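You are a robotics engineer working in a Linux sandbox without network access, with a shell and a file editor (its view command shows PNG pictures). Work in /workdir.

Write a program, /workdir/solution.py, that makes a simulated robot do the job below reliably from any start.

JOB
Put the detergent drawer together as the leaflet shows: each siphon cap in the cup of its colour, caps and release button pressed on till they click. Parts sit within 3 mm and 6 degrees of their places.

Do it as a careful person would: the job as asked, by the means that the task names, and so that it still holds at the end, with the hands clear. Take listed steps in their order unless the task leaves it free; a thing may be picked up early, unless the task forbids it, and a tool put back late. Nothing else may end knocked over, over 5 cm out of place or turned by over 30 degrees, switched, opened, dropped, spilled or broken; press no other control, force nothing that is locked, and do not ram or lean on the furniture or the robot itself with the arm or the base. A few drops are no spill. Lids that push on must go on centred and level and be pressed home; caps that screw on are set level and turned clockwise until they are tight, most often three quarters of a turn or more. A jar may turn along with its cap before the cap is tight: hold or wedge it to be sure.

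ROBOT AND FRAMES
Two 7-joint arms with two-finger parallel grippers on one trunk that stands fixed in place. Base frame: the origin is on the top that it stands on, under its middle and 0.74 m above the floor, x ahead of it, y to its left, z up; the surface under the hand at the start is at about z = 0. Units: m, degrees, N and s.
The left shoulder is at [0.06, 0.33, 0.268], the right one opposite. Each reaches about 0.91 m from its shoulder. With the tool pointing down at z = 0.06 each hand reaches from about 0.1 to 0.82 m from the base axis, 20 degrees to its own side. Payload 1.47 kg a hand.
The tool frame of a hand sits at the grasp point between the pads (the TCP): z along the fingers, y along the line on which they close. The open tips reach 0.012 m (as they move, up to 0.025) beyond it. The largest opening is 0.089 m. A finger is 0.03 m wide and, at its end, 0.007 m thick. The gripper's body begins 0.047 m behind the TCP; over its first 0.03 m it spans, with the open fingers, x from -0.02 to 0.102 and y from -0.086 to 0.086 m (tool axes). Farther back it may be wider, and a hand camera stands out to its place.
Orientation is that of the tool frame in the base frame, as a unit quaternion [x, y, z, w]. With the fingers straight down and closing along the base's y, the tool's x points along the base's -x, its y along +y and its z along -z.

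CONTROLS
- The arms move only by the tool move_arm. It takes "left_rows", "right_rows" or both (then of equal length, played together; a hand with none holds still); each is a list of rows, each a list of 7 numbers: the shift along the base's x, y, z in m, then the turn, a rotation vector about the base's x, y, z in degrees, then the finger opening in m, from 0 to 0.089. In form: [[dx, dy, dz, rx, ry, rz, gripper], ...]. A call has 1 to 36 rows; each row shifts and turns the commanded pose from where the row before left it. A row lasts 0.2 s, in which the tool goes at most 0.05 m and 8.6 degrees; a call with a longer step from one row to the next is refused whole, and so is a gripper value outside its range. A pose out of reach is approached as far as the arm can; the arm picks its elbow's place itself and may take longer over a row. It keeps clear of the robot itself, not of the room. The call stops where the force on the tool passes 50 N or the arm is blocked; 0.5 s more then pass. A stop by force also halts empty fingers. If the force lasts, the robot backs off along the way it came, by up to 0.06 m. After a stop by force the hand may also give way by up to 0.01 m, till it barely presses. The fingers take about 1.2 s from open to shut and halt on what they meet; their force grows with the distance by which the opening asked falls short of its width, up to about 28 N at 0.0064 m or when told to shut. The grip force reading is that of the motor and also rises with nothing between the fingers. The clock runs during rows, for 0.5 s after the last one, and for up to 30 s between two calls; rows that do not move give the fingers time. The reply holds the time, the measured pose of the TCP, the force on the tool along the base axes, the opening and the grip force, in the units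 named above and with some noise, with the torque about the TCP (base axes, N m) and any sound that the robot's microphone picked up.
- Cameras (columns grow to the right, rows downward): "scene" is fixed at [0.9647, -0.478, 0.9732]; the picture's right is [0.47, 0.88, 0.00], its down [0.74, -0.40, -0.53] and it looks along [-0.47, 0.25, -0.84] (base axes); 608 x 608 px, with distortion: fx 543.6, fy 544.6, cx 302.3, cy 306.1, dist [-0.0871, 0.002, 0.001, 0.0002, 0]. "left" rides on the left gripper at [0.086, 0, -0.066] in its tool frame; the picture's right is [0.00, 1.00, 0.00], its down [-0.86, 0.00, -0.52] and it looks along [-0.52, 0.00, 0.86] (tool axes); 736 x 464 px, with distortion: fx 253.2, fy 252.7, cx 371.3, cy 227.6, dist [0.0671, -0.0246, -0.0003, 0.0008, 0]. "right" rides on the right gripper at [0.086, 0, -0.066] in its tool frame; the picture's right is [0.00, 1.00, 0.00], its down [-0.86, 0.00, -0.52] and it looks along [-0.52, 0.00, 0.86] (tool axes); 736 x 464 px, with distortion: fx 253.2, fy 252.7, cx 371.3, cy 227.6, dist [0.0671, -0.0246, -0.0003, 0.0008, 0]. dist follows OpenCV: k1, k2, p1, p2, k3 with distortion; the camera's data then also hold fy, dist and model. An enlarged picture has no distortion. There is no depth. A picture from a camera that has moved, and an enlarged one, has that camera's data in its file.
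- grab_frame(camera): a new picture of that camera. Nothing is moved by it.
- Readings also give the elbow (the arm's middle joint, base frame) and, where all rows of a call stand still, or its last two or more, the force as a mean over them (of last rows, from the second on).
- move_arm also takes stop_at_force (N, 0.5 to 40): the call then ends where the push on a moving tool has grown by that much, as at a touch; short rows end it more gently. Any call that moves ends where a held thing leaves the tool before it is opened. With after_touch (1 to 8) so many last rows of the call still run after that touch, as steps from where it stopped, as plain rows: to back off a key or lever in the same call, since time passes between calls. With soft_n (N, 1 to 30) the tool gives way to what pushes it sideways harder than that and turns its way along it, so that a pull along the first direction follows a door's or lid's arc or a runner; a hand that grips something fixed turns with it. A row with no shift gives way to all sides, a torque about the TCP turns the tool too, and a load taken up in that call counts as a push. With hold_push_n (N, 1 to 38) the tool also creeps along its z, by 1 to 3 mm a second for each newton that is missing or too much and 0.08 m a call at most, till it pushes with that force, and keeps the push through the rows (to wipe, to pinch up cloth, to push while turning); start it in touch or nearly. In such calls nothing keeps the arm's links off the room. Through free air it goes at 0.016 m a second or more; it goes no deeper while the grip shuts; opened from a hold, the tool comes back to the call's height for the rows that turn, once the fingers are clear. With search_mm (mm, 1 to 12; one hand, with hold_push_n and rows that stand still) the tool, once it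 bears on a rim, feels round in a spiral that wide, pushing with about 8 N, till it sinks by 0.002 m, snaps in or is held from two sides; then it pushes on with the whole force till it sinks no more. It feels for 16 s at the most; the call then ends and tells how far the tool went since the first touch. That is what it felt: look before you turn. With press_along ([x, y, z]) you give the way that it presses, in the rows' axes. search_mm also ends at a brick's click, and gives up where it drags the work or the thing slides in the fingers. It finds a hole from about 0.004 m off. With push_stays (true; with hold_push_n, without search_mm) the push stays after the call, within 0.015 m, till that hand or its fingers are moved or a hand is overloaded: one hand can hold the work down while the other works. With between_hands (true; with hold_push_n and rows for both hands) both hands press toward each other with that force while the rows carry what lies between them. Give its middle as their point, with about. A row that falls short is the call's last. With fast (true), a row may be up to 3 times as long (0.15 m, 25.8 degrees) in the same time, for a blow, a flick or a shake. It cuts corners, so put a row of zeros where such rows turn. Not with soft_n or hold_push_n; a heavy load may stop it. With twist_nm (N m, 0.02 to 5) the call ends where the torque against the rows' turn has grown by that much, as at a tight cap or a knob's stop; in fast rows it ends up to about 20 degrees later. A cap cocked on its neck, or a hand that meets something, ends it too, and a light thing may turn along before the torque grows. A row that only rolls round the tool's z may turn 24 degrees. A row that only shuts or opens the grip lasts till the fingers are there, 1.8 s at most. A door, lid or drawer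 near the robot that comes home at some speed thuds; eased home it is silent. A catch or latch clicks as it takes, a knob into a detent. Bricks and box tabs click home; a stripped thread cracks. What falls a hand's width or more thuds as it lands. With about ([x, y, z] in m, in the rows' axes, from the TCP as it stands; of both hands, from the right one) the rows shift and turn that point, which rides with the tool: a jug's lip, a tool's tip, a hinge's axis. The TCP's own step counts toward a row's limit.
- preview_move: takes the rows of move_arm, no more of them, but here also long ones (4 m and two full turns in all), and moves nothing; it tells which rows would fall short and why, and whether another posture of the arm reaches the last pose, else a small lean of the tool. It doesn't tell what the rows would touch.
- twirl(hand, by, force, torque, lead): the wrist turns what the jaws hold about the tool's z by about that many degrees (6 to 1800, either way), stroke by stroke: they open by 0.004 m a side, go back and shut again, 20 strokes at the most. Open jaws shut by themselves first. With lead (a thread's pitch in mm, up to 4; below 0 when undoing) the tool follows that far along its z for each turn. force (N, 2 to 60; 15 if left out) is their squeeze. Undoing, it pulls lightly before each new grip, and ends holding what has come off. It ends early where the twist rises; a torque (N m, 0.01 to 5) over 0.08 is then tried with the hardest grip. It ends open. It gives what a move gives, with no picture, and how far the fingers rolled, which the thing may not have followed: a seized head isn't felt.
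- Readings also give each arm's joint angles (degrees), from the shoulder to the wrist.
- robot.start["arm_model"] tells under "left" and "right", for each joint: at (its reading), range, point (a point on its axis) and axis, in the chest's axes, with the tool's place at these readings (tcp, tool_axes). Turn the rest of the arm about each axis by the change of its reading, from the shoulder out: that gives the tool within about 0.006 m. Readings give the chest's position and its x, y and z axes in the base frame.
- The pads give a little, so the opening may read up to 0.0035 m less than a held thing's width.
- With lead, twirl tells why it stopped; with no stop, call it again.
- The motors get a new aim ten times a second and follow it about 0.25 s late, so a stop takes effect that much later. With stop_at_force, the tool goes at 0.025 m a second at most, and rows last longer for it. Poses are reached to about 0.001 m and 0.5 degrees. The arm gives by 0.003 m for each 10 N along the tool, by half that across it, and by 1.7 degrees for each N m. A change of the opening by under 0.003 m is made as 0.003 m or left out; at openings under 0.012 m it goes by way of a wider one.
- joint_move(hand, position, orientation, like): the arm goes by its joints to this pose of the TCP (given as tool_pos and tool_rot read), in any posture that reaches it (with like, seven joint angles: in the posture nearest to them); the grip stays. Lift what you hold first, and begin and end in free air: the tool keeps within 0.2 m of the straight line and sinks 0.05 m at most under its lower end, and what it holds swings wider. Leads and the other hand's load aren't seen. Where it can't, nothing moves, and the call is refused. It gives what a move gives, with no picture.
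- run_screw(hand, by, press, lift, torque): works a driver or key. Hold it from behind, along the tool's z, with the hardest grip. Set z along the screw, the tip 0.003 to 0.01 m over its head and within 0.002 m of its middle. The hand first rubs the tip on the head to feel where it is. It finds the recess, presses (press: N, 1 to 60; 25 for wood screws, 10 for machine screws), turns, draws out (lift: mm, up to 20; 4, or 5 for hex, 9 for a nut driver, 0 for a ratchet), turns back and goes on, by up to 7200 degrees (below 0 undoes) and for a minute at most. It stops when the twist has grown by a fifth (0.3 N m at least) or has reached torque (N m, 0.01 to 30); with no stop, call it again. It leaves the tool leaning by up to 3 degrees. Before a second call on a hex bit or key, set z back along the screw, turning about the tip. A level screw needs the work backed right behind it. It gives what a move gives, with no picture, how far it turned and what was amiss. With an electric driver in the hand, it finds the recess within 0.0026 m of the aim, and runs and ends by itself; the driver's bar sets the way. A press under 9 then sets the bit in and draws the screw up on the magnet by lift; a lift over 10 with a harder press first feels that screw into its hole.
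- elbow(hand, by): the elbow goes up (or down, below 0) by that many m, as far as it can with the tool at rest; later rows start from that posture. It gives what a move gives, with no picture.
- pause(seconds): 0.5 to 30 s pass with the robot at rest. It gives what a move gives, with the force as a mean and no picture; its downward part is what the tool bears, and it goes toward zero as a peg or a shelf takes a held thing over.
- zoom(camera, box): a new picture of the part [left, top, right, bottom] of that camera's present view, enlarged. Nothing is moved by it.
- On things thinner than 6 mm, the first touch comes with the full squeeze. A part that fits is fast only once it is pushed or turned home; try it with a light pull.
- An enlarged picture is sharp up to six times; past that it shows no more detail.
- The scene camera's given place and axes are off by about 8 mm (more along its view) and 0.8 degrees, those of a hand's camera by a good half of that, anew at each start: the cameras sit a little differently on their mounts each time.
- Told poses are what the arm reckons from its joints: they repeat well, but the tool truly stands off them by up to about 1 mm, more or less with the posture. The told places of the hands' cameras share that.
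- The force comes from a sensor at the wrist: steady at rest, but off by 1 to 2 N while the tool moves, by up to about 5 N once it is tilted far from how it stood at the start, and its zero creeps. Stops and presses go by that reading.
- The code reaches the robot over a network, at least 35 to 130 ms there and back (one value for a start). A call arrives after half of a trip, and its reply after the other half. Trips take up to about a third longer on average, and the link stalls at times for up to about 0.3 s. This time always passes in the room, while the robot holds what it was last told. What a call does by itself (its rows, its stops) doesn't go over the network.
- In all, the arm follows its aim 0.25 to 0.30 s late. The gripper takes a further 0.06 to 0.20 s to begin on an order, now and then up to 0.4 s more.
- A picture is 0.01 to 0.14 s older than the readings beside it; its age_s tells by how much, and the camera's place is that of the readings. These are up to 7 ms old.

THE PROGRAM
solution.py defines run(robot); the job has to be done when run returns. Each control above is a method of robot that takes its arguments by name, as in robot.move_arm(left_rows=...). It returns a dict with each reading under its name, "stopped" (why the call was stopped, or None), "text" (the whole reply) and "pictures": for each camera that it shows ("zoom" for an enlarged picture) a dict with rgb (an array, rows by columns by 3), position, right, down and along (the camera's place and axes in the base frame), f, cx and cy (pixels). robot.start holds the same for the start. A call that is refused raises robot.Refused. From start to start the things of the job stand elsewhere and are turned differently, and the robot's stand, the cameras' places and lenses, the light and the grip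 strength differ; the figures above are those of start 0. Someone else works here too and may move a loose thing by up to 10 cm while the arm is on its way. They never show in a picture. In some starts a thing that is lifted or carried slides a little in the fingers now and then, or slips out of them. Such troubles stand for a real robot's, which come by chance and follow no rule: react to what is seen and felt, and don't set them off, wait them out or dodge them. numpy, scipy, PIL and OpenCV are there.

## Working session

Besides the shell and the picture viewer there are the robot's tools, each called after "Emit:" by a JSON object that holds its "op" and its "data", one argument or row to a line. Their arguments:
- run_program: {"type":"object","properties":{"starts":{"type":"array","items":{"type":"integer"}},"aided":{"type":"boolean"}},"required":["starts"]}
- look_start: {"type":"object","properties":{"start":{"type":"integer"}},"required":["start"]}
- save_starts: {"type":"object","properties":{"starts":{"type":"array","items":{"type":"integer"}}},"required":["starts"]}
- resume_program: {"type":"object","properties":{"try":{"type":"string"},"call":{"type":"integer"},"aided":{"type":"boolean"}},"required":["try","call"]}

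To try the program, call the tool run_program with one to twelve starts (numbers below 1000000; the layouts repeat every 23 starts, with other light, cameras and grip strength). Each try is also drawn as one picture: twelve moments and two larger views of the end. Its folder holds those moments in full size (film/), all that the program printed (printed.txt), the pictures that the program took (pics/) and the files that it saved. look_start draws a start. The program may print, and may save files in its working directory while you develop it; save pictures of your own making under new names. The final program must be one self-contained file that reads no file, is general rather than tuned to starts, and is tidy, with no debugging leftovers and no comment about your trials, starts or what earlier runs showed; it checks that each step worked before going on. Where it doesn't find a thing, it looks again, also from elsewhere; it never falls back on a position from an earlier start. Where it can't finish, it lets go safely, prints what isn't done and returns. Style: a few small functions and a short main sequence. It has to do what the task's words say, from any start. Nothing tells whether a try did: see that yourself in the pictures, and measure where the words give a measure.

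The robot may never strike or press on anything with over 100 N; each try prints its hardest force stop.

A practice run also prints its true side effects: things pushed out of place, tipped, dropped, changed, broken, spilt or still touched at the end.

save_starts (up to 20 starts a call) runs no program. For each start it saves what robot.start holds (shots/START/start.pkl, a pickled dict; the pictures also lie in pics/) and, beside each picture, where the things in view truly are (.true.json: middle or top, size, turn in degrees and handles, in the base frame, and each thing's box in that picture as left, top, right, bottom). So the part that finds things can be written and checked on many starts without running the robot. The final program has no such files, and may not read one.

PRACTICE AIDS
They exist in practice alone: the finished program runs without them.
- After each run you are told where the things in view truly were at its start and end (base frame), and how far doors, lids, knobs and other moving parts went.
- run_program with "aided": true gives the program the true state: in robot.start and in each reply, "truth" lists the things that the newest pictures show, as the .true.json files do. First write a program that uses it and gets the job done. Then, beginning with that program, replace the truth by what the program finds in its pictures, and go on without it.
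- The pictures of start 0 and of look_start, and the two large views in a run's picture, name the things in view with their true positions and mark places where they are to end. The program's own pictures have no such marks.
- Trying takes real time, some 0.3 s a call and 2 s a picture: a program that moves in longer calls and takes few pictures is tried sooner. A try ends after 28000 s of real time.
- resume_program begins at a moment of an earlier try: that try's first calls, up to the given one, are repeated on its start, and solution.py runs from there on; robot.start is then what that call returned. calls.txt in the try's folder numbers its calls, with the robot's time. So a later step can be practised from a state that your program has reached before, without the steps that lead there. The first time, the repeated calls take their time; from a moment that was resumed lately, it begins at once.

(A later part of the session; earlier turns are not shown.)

```bash
cd /workdir; mv tmp/resume.py tmp/resume_push.py; ls tmp/drops.txt; cat src/b_robot.py
```

```text
# ---------------------------------------------------------------- the robot's shape

JOINT_OFFSETS = np.array([[0, 0, 0], [0, 0, 0], [0, 0, 293], [52.5, 0, 0], [-77.5, 0, 342.5], [0, 0, 0], [-76, 0, 97]])
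JOINT_LOW = np.array([-172, -113, -172, 0, -172, -92, -172])
JOINT_HIGH = np.array([172, 115, 172, 177, 172, 175, 172])
SEEDS = [[swing, -10, -swing, 60, 0, 70, 0] for swing in (0, -35, 35, -70, 70)] + \
        [[s * swing, -30, -s * swing, 140, s * (190 - swing), -65, 0] for swing in (45, 75) for s in (-1, 1)]
FLANGE = pose(150 * Z, 180 * Z)
CAMERA = pose([86.3, 0, -65.9], -31.13 * Y) @ pose(turn=90 * Z)
DOWN = pose(turn=180 * Y)
LEANS = np.vstack([pose()[None], *[spins(60) @ pose(turn=lean * X) @ inv(spins(60)) for lean in (20, 40)]])
HEADROOM = 90
# The right arm stretched upward, from its shoulder: link, radius and the points along the link's middle.
LINKS = [(0, 63, [(0, 0, -300)]), (0, 47, [(0, 0, -268), (0, 0, -120)]), (1, 47, [(0, 0, -100), (0, -15, 0)]),
         (2, 45, [(0, 20, 0), (0, 70, 0), (0, 70, 105), (0, 0, 110), (0, 0, 190)]),
         (3, 45, [(0, 0, 190), (52, 15, 293)]),
         (4, 43, [(52, 0, 293), (52, -60, 293), (-15, -45, 370), (-25, 0, 390), (-25, 0, 480)]),
         (5, 38, [(-25, 0, 480), (-25, -65, 570), (-25, -65, 635)]),
         (6, 40, [(-25, -40, 635), (-25, 0, 635), (-101, 0, 635), (-101, 0, 720)]), (6, 38, [(-55, 0, 660)])]
MAST = [(50, [(0, 0, 0), (0, 0, 40)]), (30, [(-85, 0, 80), (60, 0, 85)]), (26, [(0, 0, 90), (-230, 0, 900)])]
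HAND = as_boxes([(-20, 30, -52, 52, -155, -47), (-38, 38, -38, 38, -190, -135), (-57, -20, -20, 20, -120, -82),
                 (30, 92, -15, 15, -112, -66), (92, 109, -15, 15, -100, -82)])


def beads(radius, path):
    """Balls along a path, as rows of (x, y, z, radius)."""
    path = np.array(path, float)
    points = [np.linspace(a, b, int(norm(b - a) // 45) + 1, endpoint=False) for a, b in zip(path, path[1:])]
    return [[*point, radius] for point in np.vstack([*points, path[-1]])]


MAST_BALLS = np.array([ball for radius, path in MAST for ball in beads(radius, path)])


def fingertip(opening):
    """How far the fingers reach beyond the tool's point."""
    return np.sqrt(55 ** 2 - (opening / 2 - 8.5) ** 2) - 29.7


def hand_boxes(least, most):
    """The room that the hand takes up, in the tool's frame, while it opens from least to most."""
    near, far = least / 2, most / 2
    tip = fingertip(np.clip(17, least, most))
    finger = [(16, near + .6, far + 7, tip - 42, tip), (8, near + 1, far + 14, tip - 42, tip - 8),
              (13, near + 1, far + 24, tip - 60, tip - 34), (13, near + 10, far + 38, tip - 75, tip - 48),
              (13, near + 20, far + 50, tip - 85, tip - 58)]
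    fingers = as_boxes([(-x, x, s * a, s * b, low, high) for x, a, b, low, high in finger for s in (-1, 1)])
    return np.vstack([fingers, HAND])


class Skeleton:
    """The kinematics of one arm; all methods take many postures at once."""

    def __init__(self, side):
        mirror = -1 if side == 'left' else 1
        self.base = np.array([60, -330 * mirror, 0])
        self.signs = np.array([mirror, 1, mirror, 1, mirror, 1, mirror])
        rows = np.array([[link, *ball] for link, radius, path in LINKS for ball in beads(radius, path)])
        self.link, self.radii = rows[:, 0].astype(int), rows[:, 4]
        self.middles = (rows[:, 1:4] - np.cumsum([0 * Z, *JOINT_OFFSETS], 0)[self.link]) * [1, mirror, 1]

    def frames(self, q):
        """The frames of the shoulder, the seven links and the tool."""
        q = np.radians(np.atleast_2d(q)) * self.signs
        cos, sin = np.cos(q)[..., None], np.sin(q)[..., None]
        F = np.empty((len(q), 9, 4, 4))
        F[:, 0] = np.eye(4)
        F[:, 0, :3, 3] = self.base + 268 * Z
        for k in range(7):
            A, B = F[:, k], F[:, k + 1]
            i, j = (2, 0) if k % 2 else (0, 1)
            B[:] = A
            B[:, :3, 3] += A[:, :3, :3] @ JOINT_OFFSETS[k]
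            B[..., i] = A[..., i] * cos[:, k] + A[..., j] * sin[:, k]
            B[..., j] = A[..., j] * cos[:, k] - A[..., i] * sin[:, k]
        F[:, 8] = F[:, 7] @ FLANGE
        return F

    def balls(self, F):
        return carry(F[:, self.link], self.middles[:, None])[:, :, 0]

    def solve(self, T, q, rounds):
        """Postures near q for the tool poses T, and whether they get there within the joints' ranges."""
        for _ in range(rounds):
            F = self.frames(q)
            axes = np.stack([F[:, k + 1, :3, 2 - k % 2] for k in range(7)], 1) * self.signs[:, None]
            J = np.concatenate([np.cross(axes, F[:, 8:, :3, 3] - F[:, 1:8, :3, 3]), 300 * axes], 2)
            shift, turn = difference(F[:, 8], T)
            error = np.c_[shift, 300 * np.radians(turn)]
            step = np.degrees(J @ np.linalg.solve(J.swapaxes(1, 2) @ J + 100 * np.eye(6), error[..., None]))[..., 0]
            q = q + step / np.maximum(1, abs(step).max(1, keepdims=True) / 30)
            q[:, :6] = np.clip(q[:, :6], JOINT_LOW[:6], JOINT_HIGH[:6])
        return q, norm(error) < 3

    def postures(self, T, now):
        """Several postures, with the elbow swung and the wrist turned over, for each tool pose."""
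        out = T[:, :3, 3] - self.base
        bearing = np.degrees(np.arctan2(out[:, 1], out[:, 0])) * self.signs[0]
        q = np.array([now, *SEEDS]) + np.zeros((len(T), 1, 1))
        q[:, 1:, 0] += bearing[:, None]
        q, T = q.reshape(-1, 7), np.repeat(T, q.shape[1], 0)
        R = self.frames(q)[:, 8, :3, :3].swapaxes(1, 2) @ T[:, :3, :3]
        q[:, 6] += np.degrees(np.arctan2(R[:, 1, 0] - R[:, 0, 1], R[:, 0, 0] + R[:, 1, 1])) * self.signs[6]
        q, reached = self.solve(T, q, 14)
        q[:, 6] = (q[:, 6] + 180) % 360 - 180
        return q, reached


class Arm(Skeleton):
    """One arm of the robot. T is its tool's pose; load is the part in its fingers, and grip that part's pose there."""

    def __init__(self, robot, side):
        super().__init__(side)
        self.robot, self.side = robot, side
        self.bias, self.mount, self.cast = np.zeros(3), np.eye(4), np.zeros(2)
        self.opening, self.load, self.grip, self.held = 89, None, None, 0
        self.other, self.room, self.barred = None, [], []
        lens = robot.start['pictures'][side]
        self.lens = lens['f'], np.array([lens['cx'], lens['cy']]), np.array(lens['rgb'].shape[1::-1])
        self.read(robot.start)

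    def read(self, reply):
        self.told = 1000 * np.array(reply[f'{self.side}_tool_pos'])
        self.T = pose(self.told + self.bias, np.degrees(Rotation.from_quat(reply[f'{self.side}_tool_rot']).as_rotvec()))
        self.q = np.array(reply[f'{self.side}_joint angles'])
        self.width = 1000 * reply[f'{self.side}_gripper_width']
        text = reply.get('text', '')
        self.stopped = reply.get('stopped') or ('out of reach' if 'out of reach' in text else None)
        self.clicked = 'click' in text or 'snap' in text
        if self.load:
            self.load.T = self.T @ self.grip
            if self.width < self.held / 2:
                self.load.known, self.load.astray, self.load = False, True, None
                raise Setback('it has slipped out of the fingers')

    def rows(self, shift, turn, count):
        row = np.r_[shift / count / 1000, turn / count, self.opening / 1000]
        return {f'{self.side}_rows': [row.tolist()] * count}

    def move(self, target, speed=150, **options):
        """Moves the tool straight to a pose, at a speed in mm a second. Tells whether it went without a stop."""
        shift, turn = difference(self.T, target)
        count = int(max(norm(shift) / speed * 5, norm(turn) / 7)) + 1
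        calls = (count + 35) // 36
        for _ in range(calls):
            self.read(self.robot.move_arm(**self.rows(shift / calls, turn / calls, -(-count // calls)), **options))
            if self.stopped:
                break
        return not self.stopped

    def can_dip(self, target):
        """Whether the robot itself agrees to a straight move to a pose and back."""
        shift, turn = difference(self.T, target)
        (key, there), = self.rows(shift, turn, 10).items()
        return 'fall short' not in self.robot.preview_move(**{key: there + self.rows(-shift, -turn, 10)[key]})['text']

    def wiggle(self, size, push):
        """Bears down lightly while the tool circles sideways and rocks about the vertical."""
        phase = np.arange(13) * np.pi / 3
        swell = size * np.minimum(1, 3 * np.sin(phase / 4))
        path = swell[:, None] * np.c_[np.cos(phase), np.sin(phase), np.zeros((13, 3)), .5 * np.sin(1.5 * phase)]
        rows = np.array([[*step[:3] / 1000, *step[3:], self.opening / 1000] for step in np.diff(path, axis=0)])
        self.read(self.robot.move_arm(**{f'{self.side}_rows': rows.tolist()}, hold_push_n=push, press_along=[0, 0, -1]))

    def open_to(self, opening):
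        self.opening = min(89, opening)
        self.move(self.T)

    def boxes(self):
        """The room that the hand and its load take up."""
        hand = hand_boxes(self.width, self.width)
        return np.vstack([hand, bounds(carry(self.grip, corners(self.load.outer)))]) if self.load else hand

    def solids(self, margin):
        """The arm as convex solids, to be left out of pictures."""
        ball = 1.2 * unit(np.vstack([CORNERS, np.eye(3), -np.eye(3)]))
        hand = hand_boxes(self.width, self.width) + [0 * Z, [margin] * 3]
        return [middle + (radius + 6) * ball for *middle, radius in [*self.own_balls(), *MAST_BALLS]] + \
               [carry(self.T, corners(box[None])) for box in hand]

    def own_balls(self):
        return np.c_[self.balls(self.frames(self.q))[0], self.radii]

    def fixed_balls(self):
        """The mast, and the other arm with a berth round its moving links."""
        hand = np.c_[carry(self.other.T, np.array([[0, 0, -30], [40, 0, -100]])), [120, 105]]
        return np.vstack([MAST_BALLS, self.other.own_balls() + np.outer(self.link > 1, [0, 0, 0, 28]), hand])

    def gaps(self, q, boxes):
        """How much more than their safe distances the arm and the hand keep: from the robot, then from the room."""
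        F, fixed = self.frames(q), self.fixed_balls()
        tool, balls, radii, link = F[:, 8], self.balls(F), self.radii, self.link
        moving = balls[:, link > 1], radii[link > 1]

        def between(these, their_radii, those, those_radii):
            squares = (these ** 2).sum(-1)[..., None] + (those ** 2).sum(-1)[..., None, :]
            squares -= 2 * these @ those.swapaxes(-1, -2)
            return (np.sqrt(abs(squares)) - their_radii[:, None] - those_radii).min((1, 2))

        near_hand = np.concatenate([balls[:, link < 4], np.broadcast_to(fixed[:, :3], (len(F), len(fixed), 3))], 1)
        gaps = [between(*moving, fixed[:, :3], fixed[:, 3]) - 22,
                between(balls[:, link > 4], radii[link > 4], balls[:, link < 3], radii[link < 3]) - 8,
                ball_gap(carry(inv(tool), near_hand), np.r_[radii[link < 4], fixed[:, 3]], boxes) - 16,
                (moving[0][..., 2] - moving[1]).min(1) - 70]
        for T, solid in self.room:
            gaps += [ball_gap(carry(inv(T), moving[0]), moving[1], solid) - 20,
                     box_gap(boxes, inv(T) @ tool, solid) - 6]
        return np.array(gaps)

    def clearance(self, q, boxes):
        return self.gaps(q, boxes).min(0)

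    def reach(self, T, boxes, rise=0):
        """For each tool pose: the best posture, at least rise higher, to come straight down from; and its cost."""
        rise = np.maximum(rise, HEADROOM - lowest(T, boxes))
        tops, reached = self.postures(raised(T, rise), self.q)
        each = len(tops) // len(T)
        way = abs(tops - self.q)
        cost = way.max(1) / 250 + (way[:, 4] / 130) ** 2 + (tops[:, 2] / 120) ** 2 + 6 * (tops[:, 5] < 0)
        cost = np.where(reached, cost + self.barred_cost(tops), np.inf)
        q = tops.copy()
        for share in (1, .66, .33, 0) if rise.any() else (1,):
            live = np.flatnonzero(np.isfinite(cost))
            if len(live):
                q[live], reached = self.solve(raised(T, rise * share)[live // each], q[live], 1 if share == 1 else 3)
                slack = np.minimum(q[live] - JOINT_LOW, JOINT_HIGH - q[live]).min(1)
                slack = np.minimum(slack, abs(q[live, 5]) - 10)
                gap = self.clearance(q[live], boxes)
                strain = .4 * np.exp(-abs(slack) / 6) + .5 * np.exp(-abs(gap) / 15)
                strain += (abs(q - tops)[live].max(1) / 70) ** 2
                cost[live] += np.where(reached & (slack > 2) & (gap > 0), strain, np.inf)
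        best = cost.reshape(-1, each).argmin(1) + each * np.arange(len(T))
        return tops[best], cost[best]

    def shortfall(self, starts, ends, steps):
        """By how much each straight way through the joints comes too near to something, or too low or high."""
        boxes = self.boxes()
        shares = np.linspace(0, 1, steps + 1)[1:, None, None]
        q = (starts + shares * (ends - starts)).reshape(-1, 7)
        height = lowest(self.frames(q)[:, 8], boxes)
        first, last = self.gaps(np.vstack([self.q, ends[-1]]), boxes).T
        least = np.minimum(first, last.clip(0, 18 * (np.arange(len(last)) > 3))) - 2
        gaps = [*self.gaps(q, boxes) - least[:, None], height - HEADROOM + 15, 600 - height]
        return -np.min(gaps, 0).reshape(steps, -1).min(0, initial=0)

    def route(self, goal):
        """Postures that lead to the goal round all obstacles, or none."""
        def legs(rows):
            vias = np.clip(rows.reshape(-1, 2, 7), JOINT_LOW + 5, JOINT_HIGH - 5)
            ways = np.concatenate([np.tile(self.q, (len(vias), 1, 1)), vias, np.tile(goal, (len(vias), 1, 1))], 1)
            return ways[:, :-1].reshape(-1, 7), ways[:, 1:].reshape(-1, 7)

        def score(rows, stage):
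            starts, ends = legs(rows)
            return -(norm(ends - starts) + 10 * self.shortfall(starts, ends, 4 + 2 * stage)).reshape(-1, 3).sum(1)

        if not self.shortfall(self.q, goal[None], 40)[0]:
            return [goal]
        for spread in (10, 20, 30, 45):
            first = np.linspace(self.q, goal, 4)[1:3].ravel()
            first = first + chance.normal(size=(200, 14)) * spread * chance.uniform(.2, 1.5, (200, 1))
            starts, ends = legs(anneal(score, first, [np.eye(14) * spread * k for k in (.7, .5, .35, .25, .15)], 80))
            if self.shortfall(starts, ends, 30).max() < 3:
                skips = self.shortfall(starts[:2], ends[1:], 40)
                return list(np.delete(ends, skips.argmin(), 0) if skips.min() == 0 else ends)
        return []

    def stride(self, goal):
        """Goes some way through the joints toward a posture. Tells whether it is there, and whether the robot balked.

        The joints that twist the arm take short strides, as the robot may choose another posture after a long one.
        """
        longest, balked = 1 / np.ceil(abs(goal - self.q)[[2, 4, 5]].max() / 50 + .01), False
        for share in longest / 2 ** np.arange(4):
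            way = np.linspace(self.q, self.q + share * (goal - self.q), 9)
            tools = self.frames(way)[:, 8]
            places = tools[:, :3, 3]
            bulge = norm(places - np.linspace(places[0], places[-1], 9)).max()
            if bulge < 130 and places[:, 2].min() > places[[0, -1], 2].min() - 30:
                try:
                    self.read(self.robot.joint_move(
                        hand=self.side, position=((places[-1] - self.bias) / 1000).tolist(), like=way[-1].tolist(),
                        orientation=Rotation.from_matrix(tools[-1, :3, :3]).as_quat().tolist()))
                    break
                except self.robot.Refused:
                    balked |= share == 1
        else:
            self.move(tools[-1])
        if self.stopped == 'out of reach':
            return False, True
        if self.stopped:
            raise Setback(self.stopped)
        strayed = abs(self.q - way[-1]).max() > 25
        return share == 1 and not (strayed and self.clearance(self.q, self.boxes())[0] < 0), balked or strayed

    def follow(self, goal):
        """Goes straight through the joints to a posture, or backs off where the robot balks. True if it got there."""
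        start, balks = self.q, 0
        for _ in range(12):
            there, balked = (True, False) if abs(goal - self.q).max() < 1.5 else self.stride(goal)
            balks += balked
            if there or balks > 2 or self.shortfall(self.q, goal[None], 20)[0] > 7:
                break
        if balks > 2 and not there and not self.shortfall(self.q, start[None], 20)[0]:
            self.stride(start)
        return there

    def bar(self, posture):
        """Shuns a posture from now on."""
        self.barred.append(self.balls(self.frames(posture)))

    def barred_cost(self, q):
        return sum(6 * (norm(self.balls(self.frames(q)) - balls).max(1) < 80) for balls in self.barred)

    def rise(self):
        """Lifts the hand and its load over all loose things: straight up, or else slanting away from the arm's foot."""
        for slant in (0, 15, 30, 50):
            height = HEADROOM - lowest(self.T, self.boxes())
            away = slant * unit((self.T[:3, 3] - self.base) * [1, 1, 0])
            if height < 4 or self.move(pose(away) @ raised(self.T, height), 70):
                return
            if self.stopped != 'out of reach':
                break
        raise Setback(self.stopped)

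    def spread_fingers(self):
        """Opens the empty fingers out of the camera's way, if they have the room."""
        if not self.load and self.width < 80 and self.clearance(self.q, hand_boxes(89, 89))[0] > -3:
            self.open_to(89)

    def withdraw(self):
        self.rise()
        self.spread_fingers()

    def travel(self, goal):
        """Goes to a posture. One to which there is no way is shunned from then on."""
        self.rise()
        for _ in range(2):
            way = self.route(goal)
            if way and all(self.follow(posture) for posture in way):
                return time.sleep(.3)
        self.bar(goal)
        raise NoWay('no way there')

    def travel_to_best(self, postures, cost):
        """Goes to the cheapest of the postures to which there is a way."""
        for _ in range(3 if np.isfinite(cost.min()) else 0):
            with contextlib.suppress(NoWay):
                return self.travel(postures[cost.argmin()])
            cost = cost + self.barred_cost(postures)
        raise NoWay('no way there')ls: cannot access 'tmp/drops.txt': No such file or directory
```

```bash
cd /workdir; cat src/d_scene.py; cat tmp/bias.py
```

```text
# ---------------------------------------------------------------- knowing where things are

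class Bench:
    """The table with its things, the arm that works there, and the ways of looking at them."""

    def __init__(self, robot):
        self.robot = robot
        self.arm, self.idle = Arm(robot, 'left'), Arm(robot, 'right')
        self.arm.other, self.idle.other = self.idle, self.arm
        self.drawer, self.block = make_drawer(), make_block()
        self.parts = make_parts(self.drawer)
        self.things = [self.drawer, self.block, *self.parts]
        self.leaflet, self.table, self.overview = None, None, []
        self.scene_box = [0, 0, *robot.start['pictures']['scene']['rgb'].shape[1::-1]]
        self.spread = np.array([8, 8, 5, 1, 1, 6])

    def others(self, thing):
        return [other for other in self.things if other.known and other is not thing]

    def leaflet_solids(self):
        if self.leaflet is None:
            return []
        wedge = [(x, y, z) for x in (-218, 218) for y, z in ((-6, 0), (150, 275), (215, 0))]
        return [carry(self.leaflet, np.array(wedge))]

    def view(self, points=None, arm=None, with_leaflet=False):
        """A hand camera's picture, enlarged to just hold the points."""
        arm = arm or self.arm
        focal, centre, size = arm.lens
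        middle, half, within = size / 2, size / 2, np.inf
        if points is not None:
            local = carry(inv(arm.T @ CAMERA @ arm.mount), points)
            pixels = np.clip(1.02 * focal * local[:, :2] / np.maximum(local[:, 2:], 5) + centre, 0, size)
            within = local[:, 2].max()
            half = size / 2 * np.clip(((np.ptp(pixels, axis=0) + 12) / size).max(), 1 / 6, 1)
            middle = np.clip((pixels.min(0) + pixels.max(0)) / 2, half, size - half)
        box = np.clip([middle - half, middle + half], 0, size).ravel().tolist()
        view = View(self.robot.zoom(camera=arm.side, box=box)['pictures']['zoom'], arm.mount, arm.cast)
        arm.T = view.told @ inv(CAMERA)
        arm.bias = arm.T[:3, 3] - arm.told
        if arm.load:
            arm.load.T = arm.T @ arm.grip
        leaflet = [] if with_leaflet else self.leaflet_solids()
        view.leave_out(arm.solids(.7)[:-3] + arm.other.solids(6) + leaflet, within)
        return view

    def view_of(self, *things, margin=6):
        points = [carry(thing.T, corners(thing.outer + [0 * Z, [margin] * 3])) for thing in things]
        return self.view(np.vstack(points), with_leaflet=True)

    def scene_view(self):
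        view = View(self.robot.zoom(camera='scene', box=self.scene_box)['pictures']['zoom'], np.eye(4), 0)
        view.leave_out(self.arm.solids(12) + self.idle.solids(12) + self.leaflet_solids())
        view.cast = colour_cast([view])
        return view

    def in_sight(self, tools, postures, spot):
        """Whether the camera, at each tool pose, has a free line to the spot."""
        arm, eyes = self.arm, (tools @ CAMERA)[:, :3, 3]
        line = spot + np.linspace(.1, .8, 8)[:, None] * (eyes - spot)[:, None]
        fixed, own = arm.fixed_balls(), arm.balls(arm.frames(postures))[:, arm.link < 4]
        gaps = [(norm(line[:, :, None] - fixed[:, :3]) - fixed[:, 3]).min((1, 2)),
                (norm(line[:, :, None] - own[:, None]) - arm.radii[arm.link < 4]).min((1, 2)),
                *[ball_gap(carry(inv(T), line), 0, solid) for T, solid in arm.room]]
        return np.min(gaps, 0) > 20

    def has_view(self, spot):
        arm = self.arm
        x, y, depth = carry(inv(arm.T @ CAMERA), spot)[0]
        ray = (arm.T @ CAMERA)[:3, 3] - spot
        return (abs(x) < .9 * depth and -.65 * depth < y < .1 * depth and norm(ray) < 520 and ray[2] > .7 * norm(ray)
                and self.in_sight(arm.T[None], arm.q, spot)[0])

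    def face(self, spot, distance, heading=None):
        """Points the hand at a spot from above; with a heading, so that the camera stands about on that side."""
        for further in (0, 70, 160):
            tools = (pose(spot) @ LEANS[:, None] @ spins(45) @ DOWN @ pose(-(distance + further) * Z)).reshape(-1, 4, 4)
            postures, cost = self.arm.reach(tools, self.arm.boxes())
            cost += 4 * (1 + tools[:, 2, 2]) + np.where(self.in_sight(tools, postures, spot), 0, 5)
            if heading is not None:
                cost -= 3 * tools[:, :3, 0] @ pose(turn=heading * Z)[:3, 0]
            if np.isfinite(cost.min()):
                break
        self.arm.travel_to_best(postures, cost)
        self.arm.spread_fingers()

    def heading(self):
        return heading_of(self.arm.T)

    def survey(self):
        """Looks all round with both hands raised, and finds the leaflet and the side on which the work lies."""
        arms = self.arm, self.idle
        turns = [115 * np.sign(arm.q[6]) * arm.signs[6] * Z for arm in arms]
        views = {arm: [] for arm in arms}
        for step in range(3):
            rows = {}
            for arm, turn in zip(arms, turns):
                rows.update(arm.rows(0 * Z, turn, 5) if step else arm.rows((450 - arm.T[2, 3]) * Z, 0 * Z, 5))
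            reply = self.robot.move_arm(**rows)
            for arm in arms:
                arm.read(reply)
            for arm in arms:
                views[arm].append(self.view(arm=arm))
        for arm in arms:
            arm.cast = colour_cast(views[arm])
            for view in views[arm]:
                view.cast = arm.cast
        self.overview = [self.scene_view(), *views[self.arm], *views[self.idle]]
        self.leaflet = find_leaflet(self.overview)
        for view in self.overview:
            view.leave_out(self.leaflet_solids())
        self.table = find_table(self.overview, self.leaflet)
        self.fence()
        spots = [(*spot, vote) for colour in HUES for spot, vote in likely_spots(self.overview, colour)
                 if self.inside(spot) > 0]
        if sum(y * vote for _, y, _, vote in spots) < 0:
            self.arm, self.idle = self.idle, self.arm
        self.park(np.array(spots))
        return views[self.arm]

    def inside(self, spots):
        """How far the spots lie within the table's edges."""
        frame, ((middle, half),) = self.table
        return (half - abs(carry(inv(frame), spots) - middle))[:, :2].min(1)

    def fence(self):
        """Tells the arms where the leaflet, the wall behind the table and the neighbouring benches are."""
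        frame, top = self.table
        (left, *_), (right, back, _) = corners(top)[[0, -1]]
        walls = as_boxes([(-3000, 3000, back - 30, 3000, 0, 3000), (-3000, left - 250, -3000, 3000, 0, 3000),
                          (right + 250, 3000, -3000, 3000, 0, 3000)])
        self.arm.room = self.idle.room = [
            (self.leaflet @ LEAFLET_LEAN, LEAFLET), (self.leaflet, LEAFLET_FOOT), (frame, walls)]

    def measure_leaflet(self):
        """Corrects the leaflet's place from close by."""
        board = Thing('leaflet', 'white', [(-210, 210, 0, 2, 0, 305, 0)])
        self.face(carry(self.leaflet, -40 * Y)[0], 300)
        view, spread = self.view(with_leaflet=True), ON_TABLE * [2, 2, 1, 1, 1, .5]
        found = fit([view], board, self.leaflet @ LEAFLET_LEAN, spread, self.others(None))
        if found.quality > .6:
            self.leaflet = found.T @ inv(LEAFLET_LEAN)
            self.fence()

    def park(self, spots):
        """Draws the idle arm in over its own foot, turned away from the spots of the work."""
        idle = self.idle
        places = pose(idle.base) @ spins(30)[:, None] @ pose([[250, 0, 380], [350, 0, 380]])
        tools = (places[:, :, None] @ spins(90) @ DOWN).reshape(-1, 4, 4)
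        postures, cost = idle.reach(tools, idle.boxes())
        cost += 2 * np.exp(-abs(idle.clearance(postures, idle.boxes())) / 40) + 2 * (postures[:, 5] < 0)
        balls = np.concatenate([idle.balls(idle.frames(postures))[:, idle.link > 2], tools[:, None, :3, 3]], 1)
        spots = np.vstack([spots, [*self.arm.base / 2, spots[:, 3].mean()]])
        distances = norm(balls[:, :, None, :2] - spots[:, :2]).min(1)
        cost += np.exp((400 - distances) / 100) @ spots[:, 3] / spots[:, 3].mean()
        idle.travel_to_best(postures, cost)

    def change_arms(self):
        """Parks the working arm and goes on with the other one."""
        self.arm, self.idle = self.idle, self.arm
        self.park(np.array([[*thing.centre(), 1] for thing in self.things if thing.T is not None]))

    def calibrate(self):
        """Finds how the camera truly sits on the hand, from the drawer as it shows from four sides."""
        self.find([self.drawer])
        drawer, arm, start = self.drawer, self.arm, self.heading()
        marks, sightings = corners(drawer.outer), []
        for heading in start + np.arange(1, 5) * 90:
            self.face(drawer.centre(), 170, heading)
            view = self.view_of(drawer, margin=18)
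            found = best_fit(view, drawer, [(drawer.T, np.array([8, 8, 6, 2, 2, 3]), 0)] * 3, [])
            if found.quality < .7:
                drawer.known = False
                raise Setback('the drawer is not where it was')
            sightings.append((view.told, carry(inv(view.T) @ found.T, marks)))

        def errors(x):
            placed = carry(pose(x[6:9], x[9] * Z), marks)
            misses = [(carry(told @ pose(x[:3], x[3:6]), seen) - placed).ravel() for told, seen in sightings]
            return np.concatenate([*misses, x[:3] / 10, x[3:6], x[8:9] * 3])

        x = least_squares(errors, [0] * 6 + [*drawer.T[:2, 3], 0, heading_of(drawer.T)]).x
        drawer.known = abs(errors(x)[:-7]).max() < 3
        if not drawer.known:
            raise Setback('the views of the drawer disagree')
        arm.mount, self.spread = pose(x[:3], x[3:6]), ON_TABLE
        drawer.seen_at(pose(x[6:9], x[9] * Z))

    def identify(self, things, spot, views):
        """Adds a view of a spot to the views, and tries which of the things lies there and how.

        Returns that thing, if any, and whether its pose is beyond doubt.
        """
        reach = max(thing.radius for thing in things) + 15
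        views.append(self.view(spot + CORNERS * [reach, reach, 15] * .8))
        fits = [(found, thing) for thing in things if not thing.astray
                for found in recognise(views, thing, spot, self.spread, self.others(thing))]
        fits += [(fit(views, thing, thing.T, spread, self.others(thing)), thing) for thing in things
                 if thing.known or thing.riders for spread in (2 * UNMOVED, self.spread)]
        best, thing = max(fits, key=lambda entry: entry[0].evidence, default=(None, None))
        if best is None or not convincing(best):
            return None, False
        thing.seen_at(best.T)
        rivals = [found.evidence for found, other in fits
                  if other is not thing or thing.apart(found.T, best.T) > thing.radius / 3]
        return thing, best.evidence > max(rivals, default=0) + 10

    def explained(self, spot, colour):
        """Whether a patch of colour belongs to a known thing or lies off the table."""
        things = [thing for thing in self.others(None)
                  if thing.colour == colour and (self.drawer.known or thing not in self.drawer.riders)]
        return self.inside(spot)[0] < 20 or spot[0] < -120 or any(
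            ball_gap(carry(inv(thing.T), spot), 0, thing.outer) < 20 for thing in things)

    def unexplained(self, colour):
        return [spot for spot, _ in likely_spots(self.overview, colour) if not self.explained(spot, colour)]

    def find(self, things):
        """Finds those of the things that are not known: where they were, by the overview, then by looking round."""
        for lap in range(3):
            for colour in dict.fromkeys(thing.colour for thing in things):
                last = [thing.spot() for thing in things if thing.colour == colour and thing.T is not None]
                spots = self.unexplained(colour)
                for spot in (last + spots)[:5 + 2 * lap]:
                    missing = [thing for thing in things if thing.colour == colour and not thing.known]
                    if missing and not self.explained(spot, colour):
                        try:
                            if lap or not self.has_view(spot):
                                self.face(spot, 260 - 30 * lap, chance.uniform(0, 360) if lap else None)
                            self.identify(missing, spot, [])
                        except Setback:
                            continue
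            if all(thing.known for thing in things):
                return
            self.look_round(next(thing for thing in things if not thing.known), lap)
        missing = [thing for thing in things if not thing.known]
        for thing in missing:
            thing.astray = thing.T is not None and thing is not self.drawer
        raise Setback('not found: ' + ', '.join(thing.name for thing in missing))

    def rummage(self, part, spot):
        """Looks from three sides for a part that is astray near a spot. Tells whether it was found."""
        views, reach = [], part.radius + 75
        for heading in self.heading() + np.array([0, 120, 240]):
            self.face(spot, 80 + reach / 2, heading)
            views.append(self.view(spot + CORNERS * [reach, reach, 15] * .8))
        if norm(self.drawer.centre() - spot) < 150:
            self.track(self.drawer, [UNMOVED, ON_TABLE * .6], views[-1])
        found = unearth(views, part, spot, self.others(part))
        if found.quality > SEEN - .07 and found.evidence > EVIDENT:
            part.seen_at(found.T)
        return part.known

    def find_stray(self, part):
        """Finds a part that is astray: where it was last, where its colour shows, or in another thing."""
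        spots = [part.spot()]
        for lap in range(3):
            for spot in spots:
                with contextlib.suppress(Setback):
                    if self.rummage(part, spot):
                        return
            self.look_round(part, lap)
            spots = self.unexplained(part.colour)[:2]
            holders = [*carry(self.drawer.T, np.array([[-50, 0, 18], [50, 0, 18]])),
                       *[other.centre() for other in self.others(part)[1:] if other not in self.drawer.riders]]
            spots += sorted(holders, key=lambda spot: norm(spot - part.centre()))[:2 + 2 * lap]
        raise Setback(f'not found: {part.name}')

    def look_round(self, thing, lap):
        """Takes a new overview, from over the thing's last place at first, and from farther off in later laps."""
        middle = np.append(self.arm.base[:2] / 2 + [280, 0], 0) if thing.T is None else thing.centre() * [1, 1, 0]
        self.overview = []
        for turn in (0, 180):
            heading = self.heading() + turn + 60 * lap
            self.face(middle + (lap > 1) * 150 * pose(turn=heading * Z)[:3, 0], 330, heading)
            self.overview.append(self.view())
        self.overview.append(self.scene_view())

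    def look(self, thing):
        """Makes sure of a thing's pose from close by, and from other sides if in doubt. True if the hand stayed."""
        views = []
        for turn in (0, 90, 90):
            if turn:
                self.face(thing.centre(), 110, self.heading() + turn)
            seen, sure = self.identify([thing], thing.centre(), views)
            if not seen:
                thing.known = False
                raise Setback(f'the {thing.name} is not where it was')
            if sure:
                break
        return len(views) == 1

    def track(self, thing, spreads, view=None):
        """Corrects a known thing's pose by a picture. Tells whether it was seen there."""
        tries = [(thing.T, spread, 1) for spread in spreads]
        found = best_fit(view or self.view_of(thing), thing, tries, self.others(thing))
        if convincing(found):
            thing.seen_at(found.T)
        return convincing(found)

    def track_drawer(self):
        before = self.drawer.T
        if not self.track(self.drawer, [UNMOVED, ON_TABLE * .6]) or self.drawer.apart(before, self.drawer.T) > 8:
            self.drawer.known = False
            raise Setback('the drawer is not where it was')

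    def track_load(self, view=None):
        """Measures how the part sits in the fingers, where it may have slid or swung. Tells whether it was seen."""
        arm, part = self.arm, self.arm.load
        others, axes = self.others(part), arm.T[:3, :3]
        tries = [(part.T, GRIPPED, 0), (raised(part.T, -4), SLID, 1), (part.T, SHIFTED, 4), (part.T, SWUNG, 4)]
        found = best_fit(view or self.view_of(part), part, tries, others, axes)
        seen = convincing(found)
        if not seen:
            pad = arm.T @ pose((fingertip(arm.width) - 5) * Z)
            swung = pad @ pose(turn=np.arange(-90, 91, 30)[:, None] * Y) @ inv(pad) @ part.T
            view = self.view(carry(swung, corners(part.outer)).reshape(-1, 3), with_leaflet=True)
            found = best_fit(view, part, [(T, SHIFTED, 0) for T in swung], others, axes)
            seen = found.quality > SEEN + .1 and found.evidence > EVIDENT
        if seen:
            part.seen_at(found.T)
        arm.grip = inv(arm.T) @ part.T
        return seen

    def take_stock(self):
        """Gets to know the leaflet, the camera and the places of all things."""
        views = self.survey()
        persist(self.calibrate, 4)
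        for view in views:
            view.T = view.told @ self.arm.mount
        persist(self.measure_leaflet)
        divider, flap = self.parts[:2]
        flap.sunk = self.block.outer[0, :, 2].sum()
        persist(lambda: self.find(self.parts), 2)
        self.block.seen_at(flap.T @ pose([0, 22 * np.sign(carry(inv(flap.T), divider.centre())[0, 1]), -8]))
        self.overview, flap.sunk = [], -np.inf
from common import *
for d in sorted(glob.glob('runs/03[26]_start*')):
    fs=sorted(glob.glob(d+'/state_*.pkl'),key=lambda f:int(f.split('_')[-1][:-4]))
    if not fs: continue
    bs=np.array([pickle.load(open(f,'rb'))['bench']['arm']['bias'] for f in fs]);st=pickle.load(open(fs[0],'rb'))['bench']
    print(d[5:],st['side'][0],bs.mean(0).round(1),bs.std(0).round(1),'mount',difference(np.eye(4),st['arm']['mount'])[0].round(1))
for i in (0,1,2,3,4,5):
    s=pickle.load(open(f'shots/{i}/start.pkl','rb'))
    for h in('left','right'):
        p=s['pictures'][h];T=pose(1000*np.array(s[h+'_tool_pos']),np.degrees(Rotation.from_quat(s[h+'_tool_rot']).as_rotvec()))
        print(i,h,carry(inv(T),1000*np.array(p['position']))[0].round(1),'fk',(Skeleton(h).frames(np.array(s[h+'_joint angles']))[0,8,:3,3]-T[:3,3]).round(1))
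```

Emit:
{"op": "save_starts", "data": {
  "starts": [231,244,240,246]
}}

```text
shots/231: start.pkl, pics/000_scene.true.json, pics/000_right.true.json, pics/000_left.true.json
shots/244: start.pkl, pics/000_scene.true.json, pics/000_right.true.json, pics/000_left.true.json
shots/240: start.pkl, pics/000_scene.true.json, pics/000_right.true.json, pics/000_left.true.json
shots/246: start.pkl, pics/000_scene.true.json, pics/000_right.true.json, pics/000_left.true.json
```

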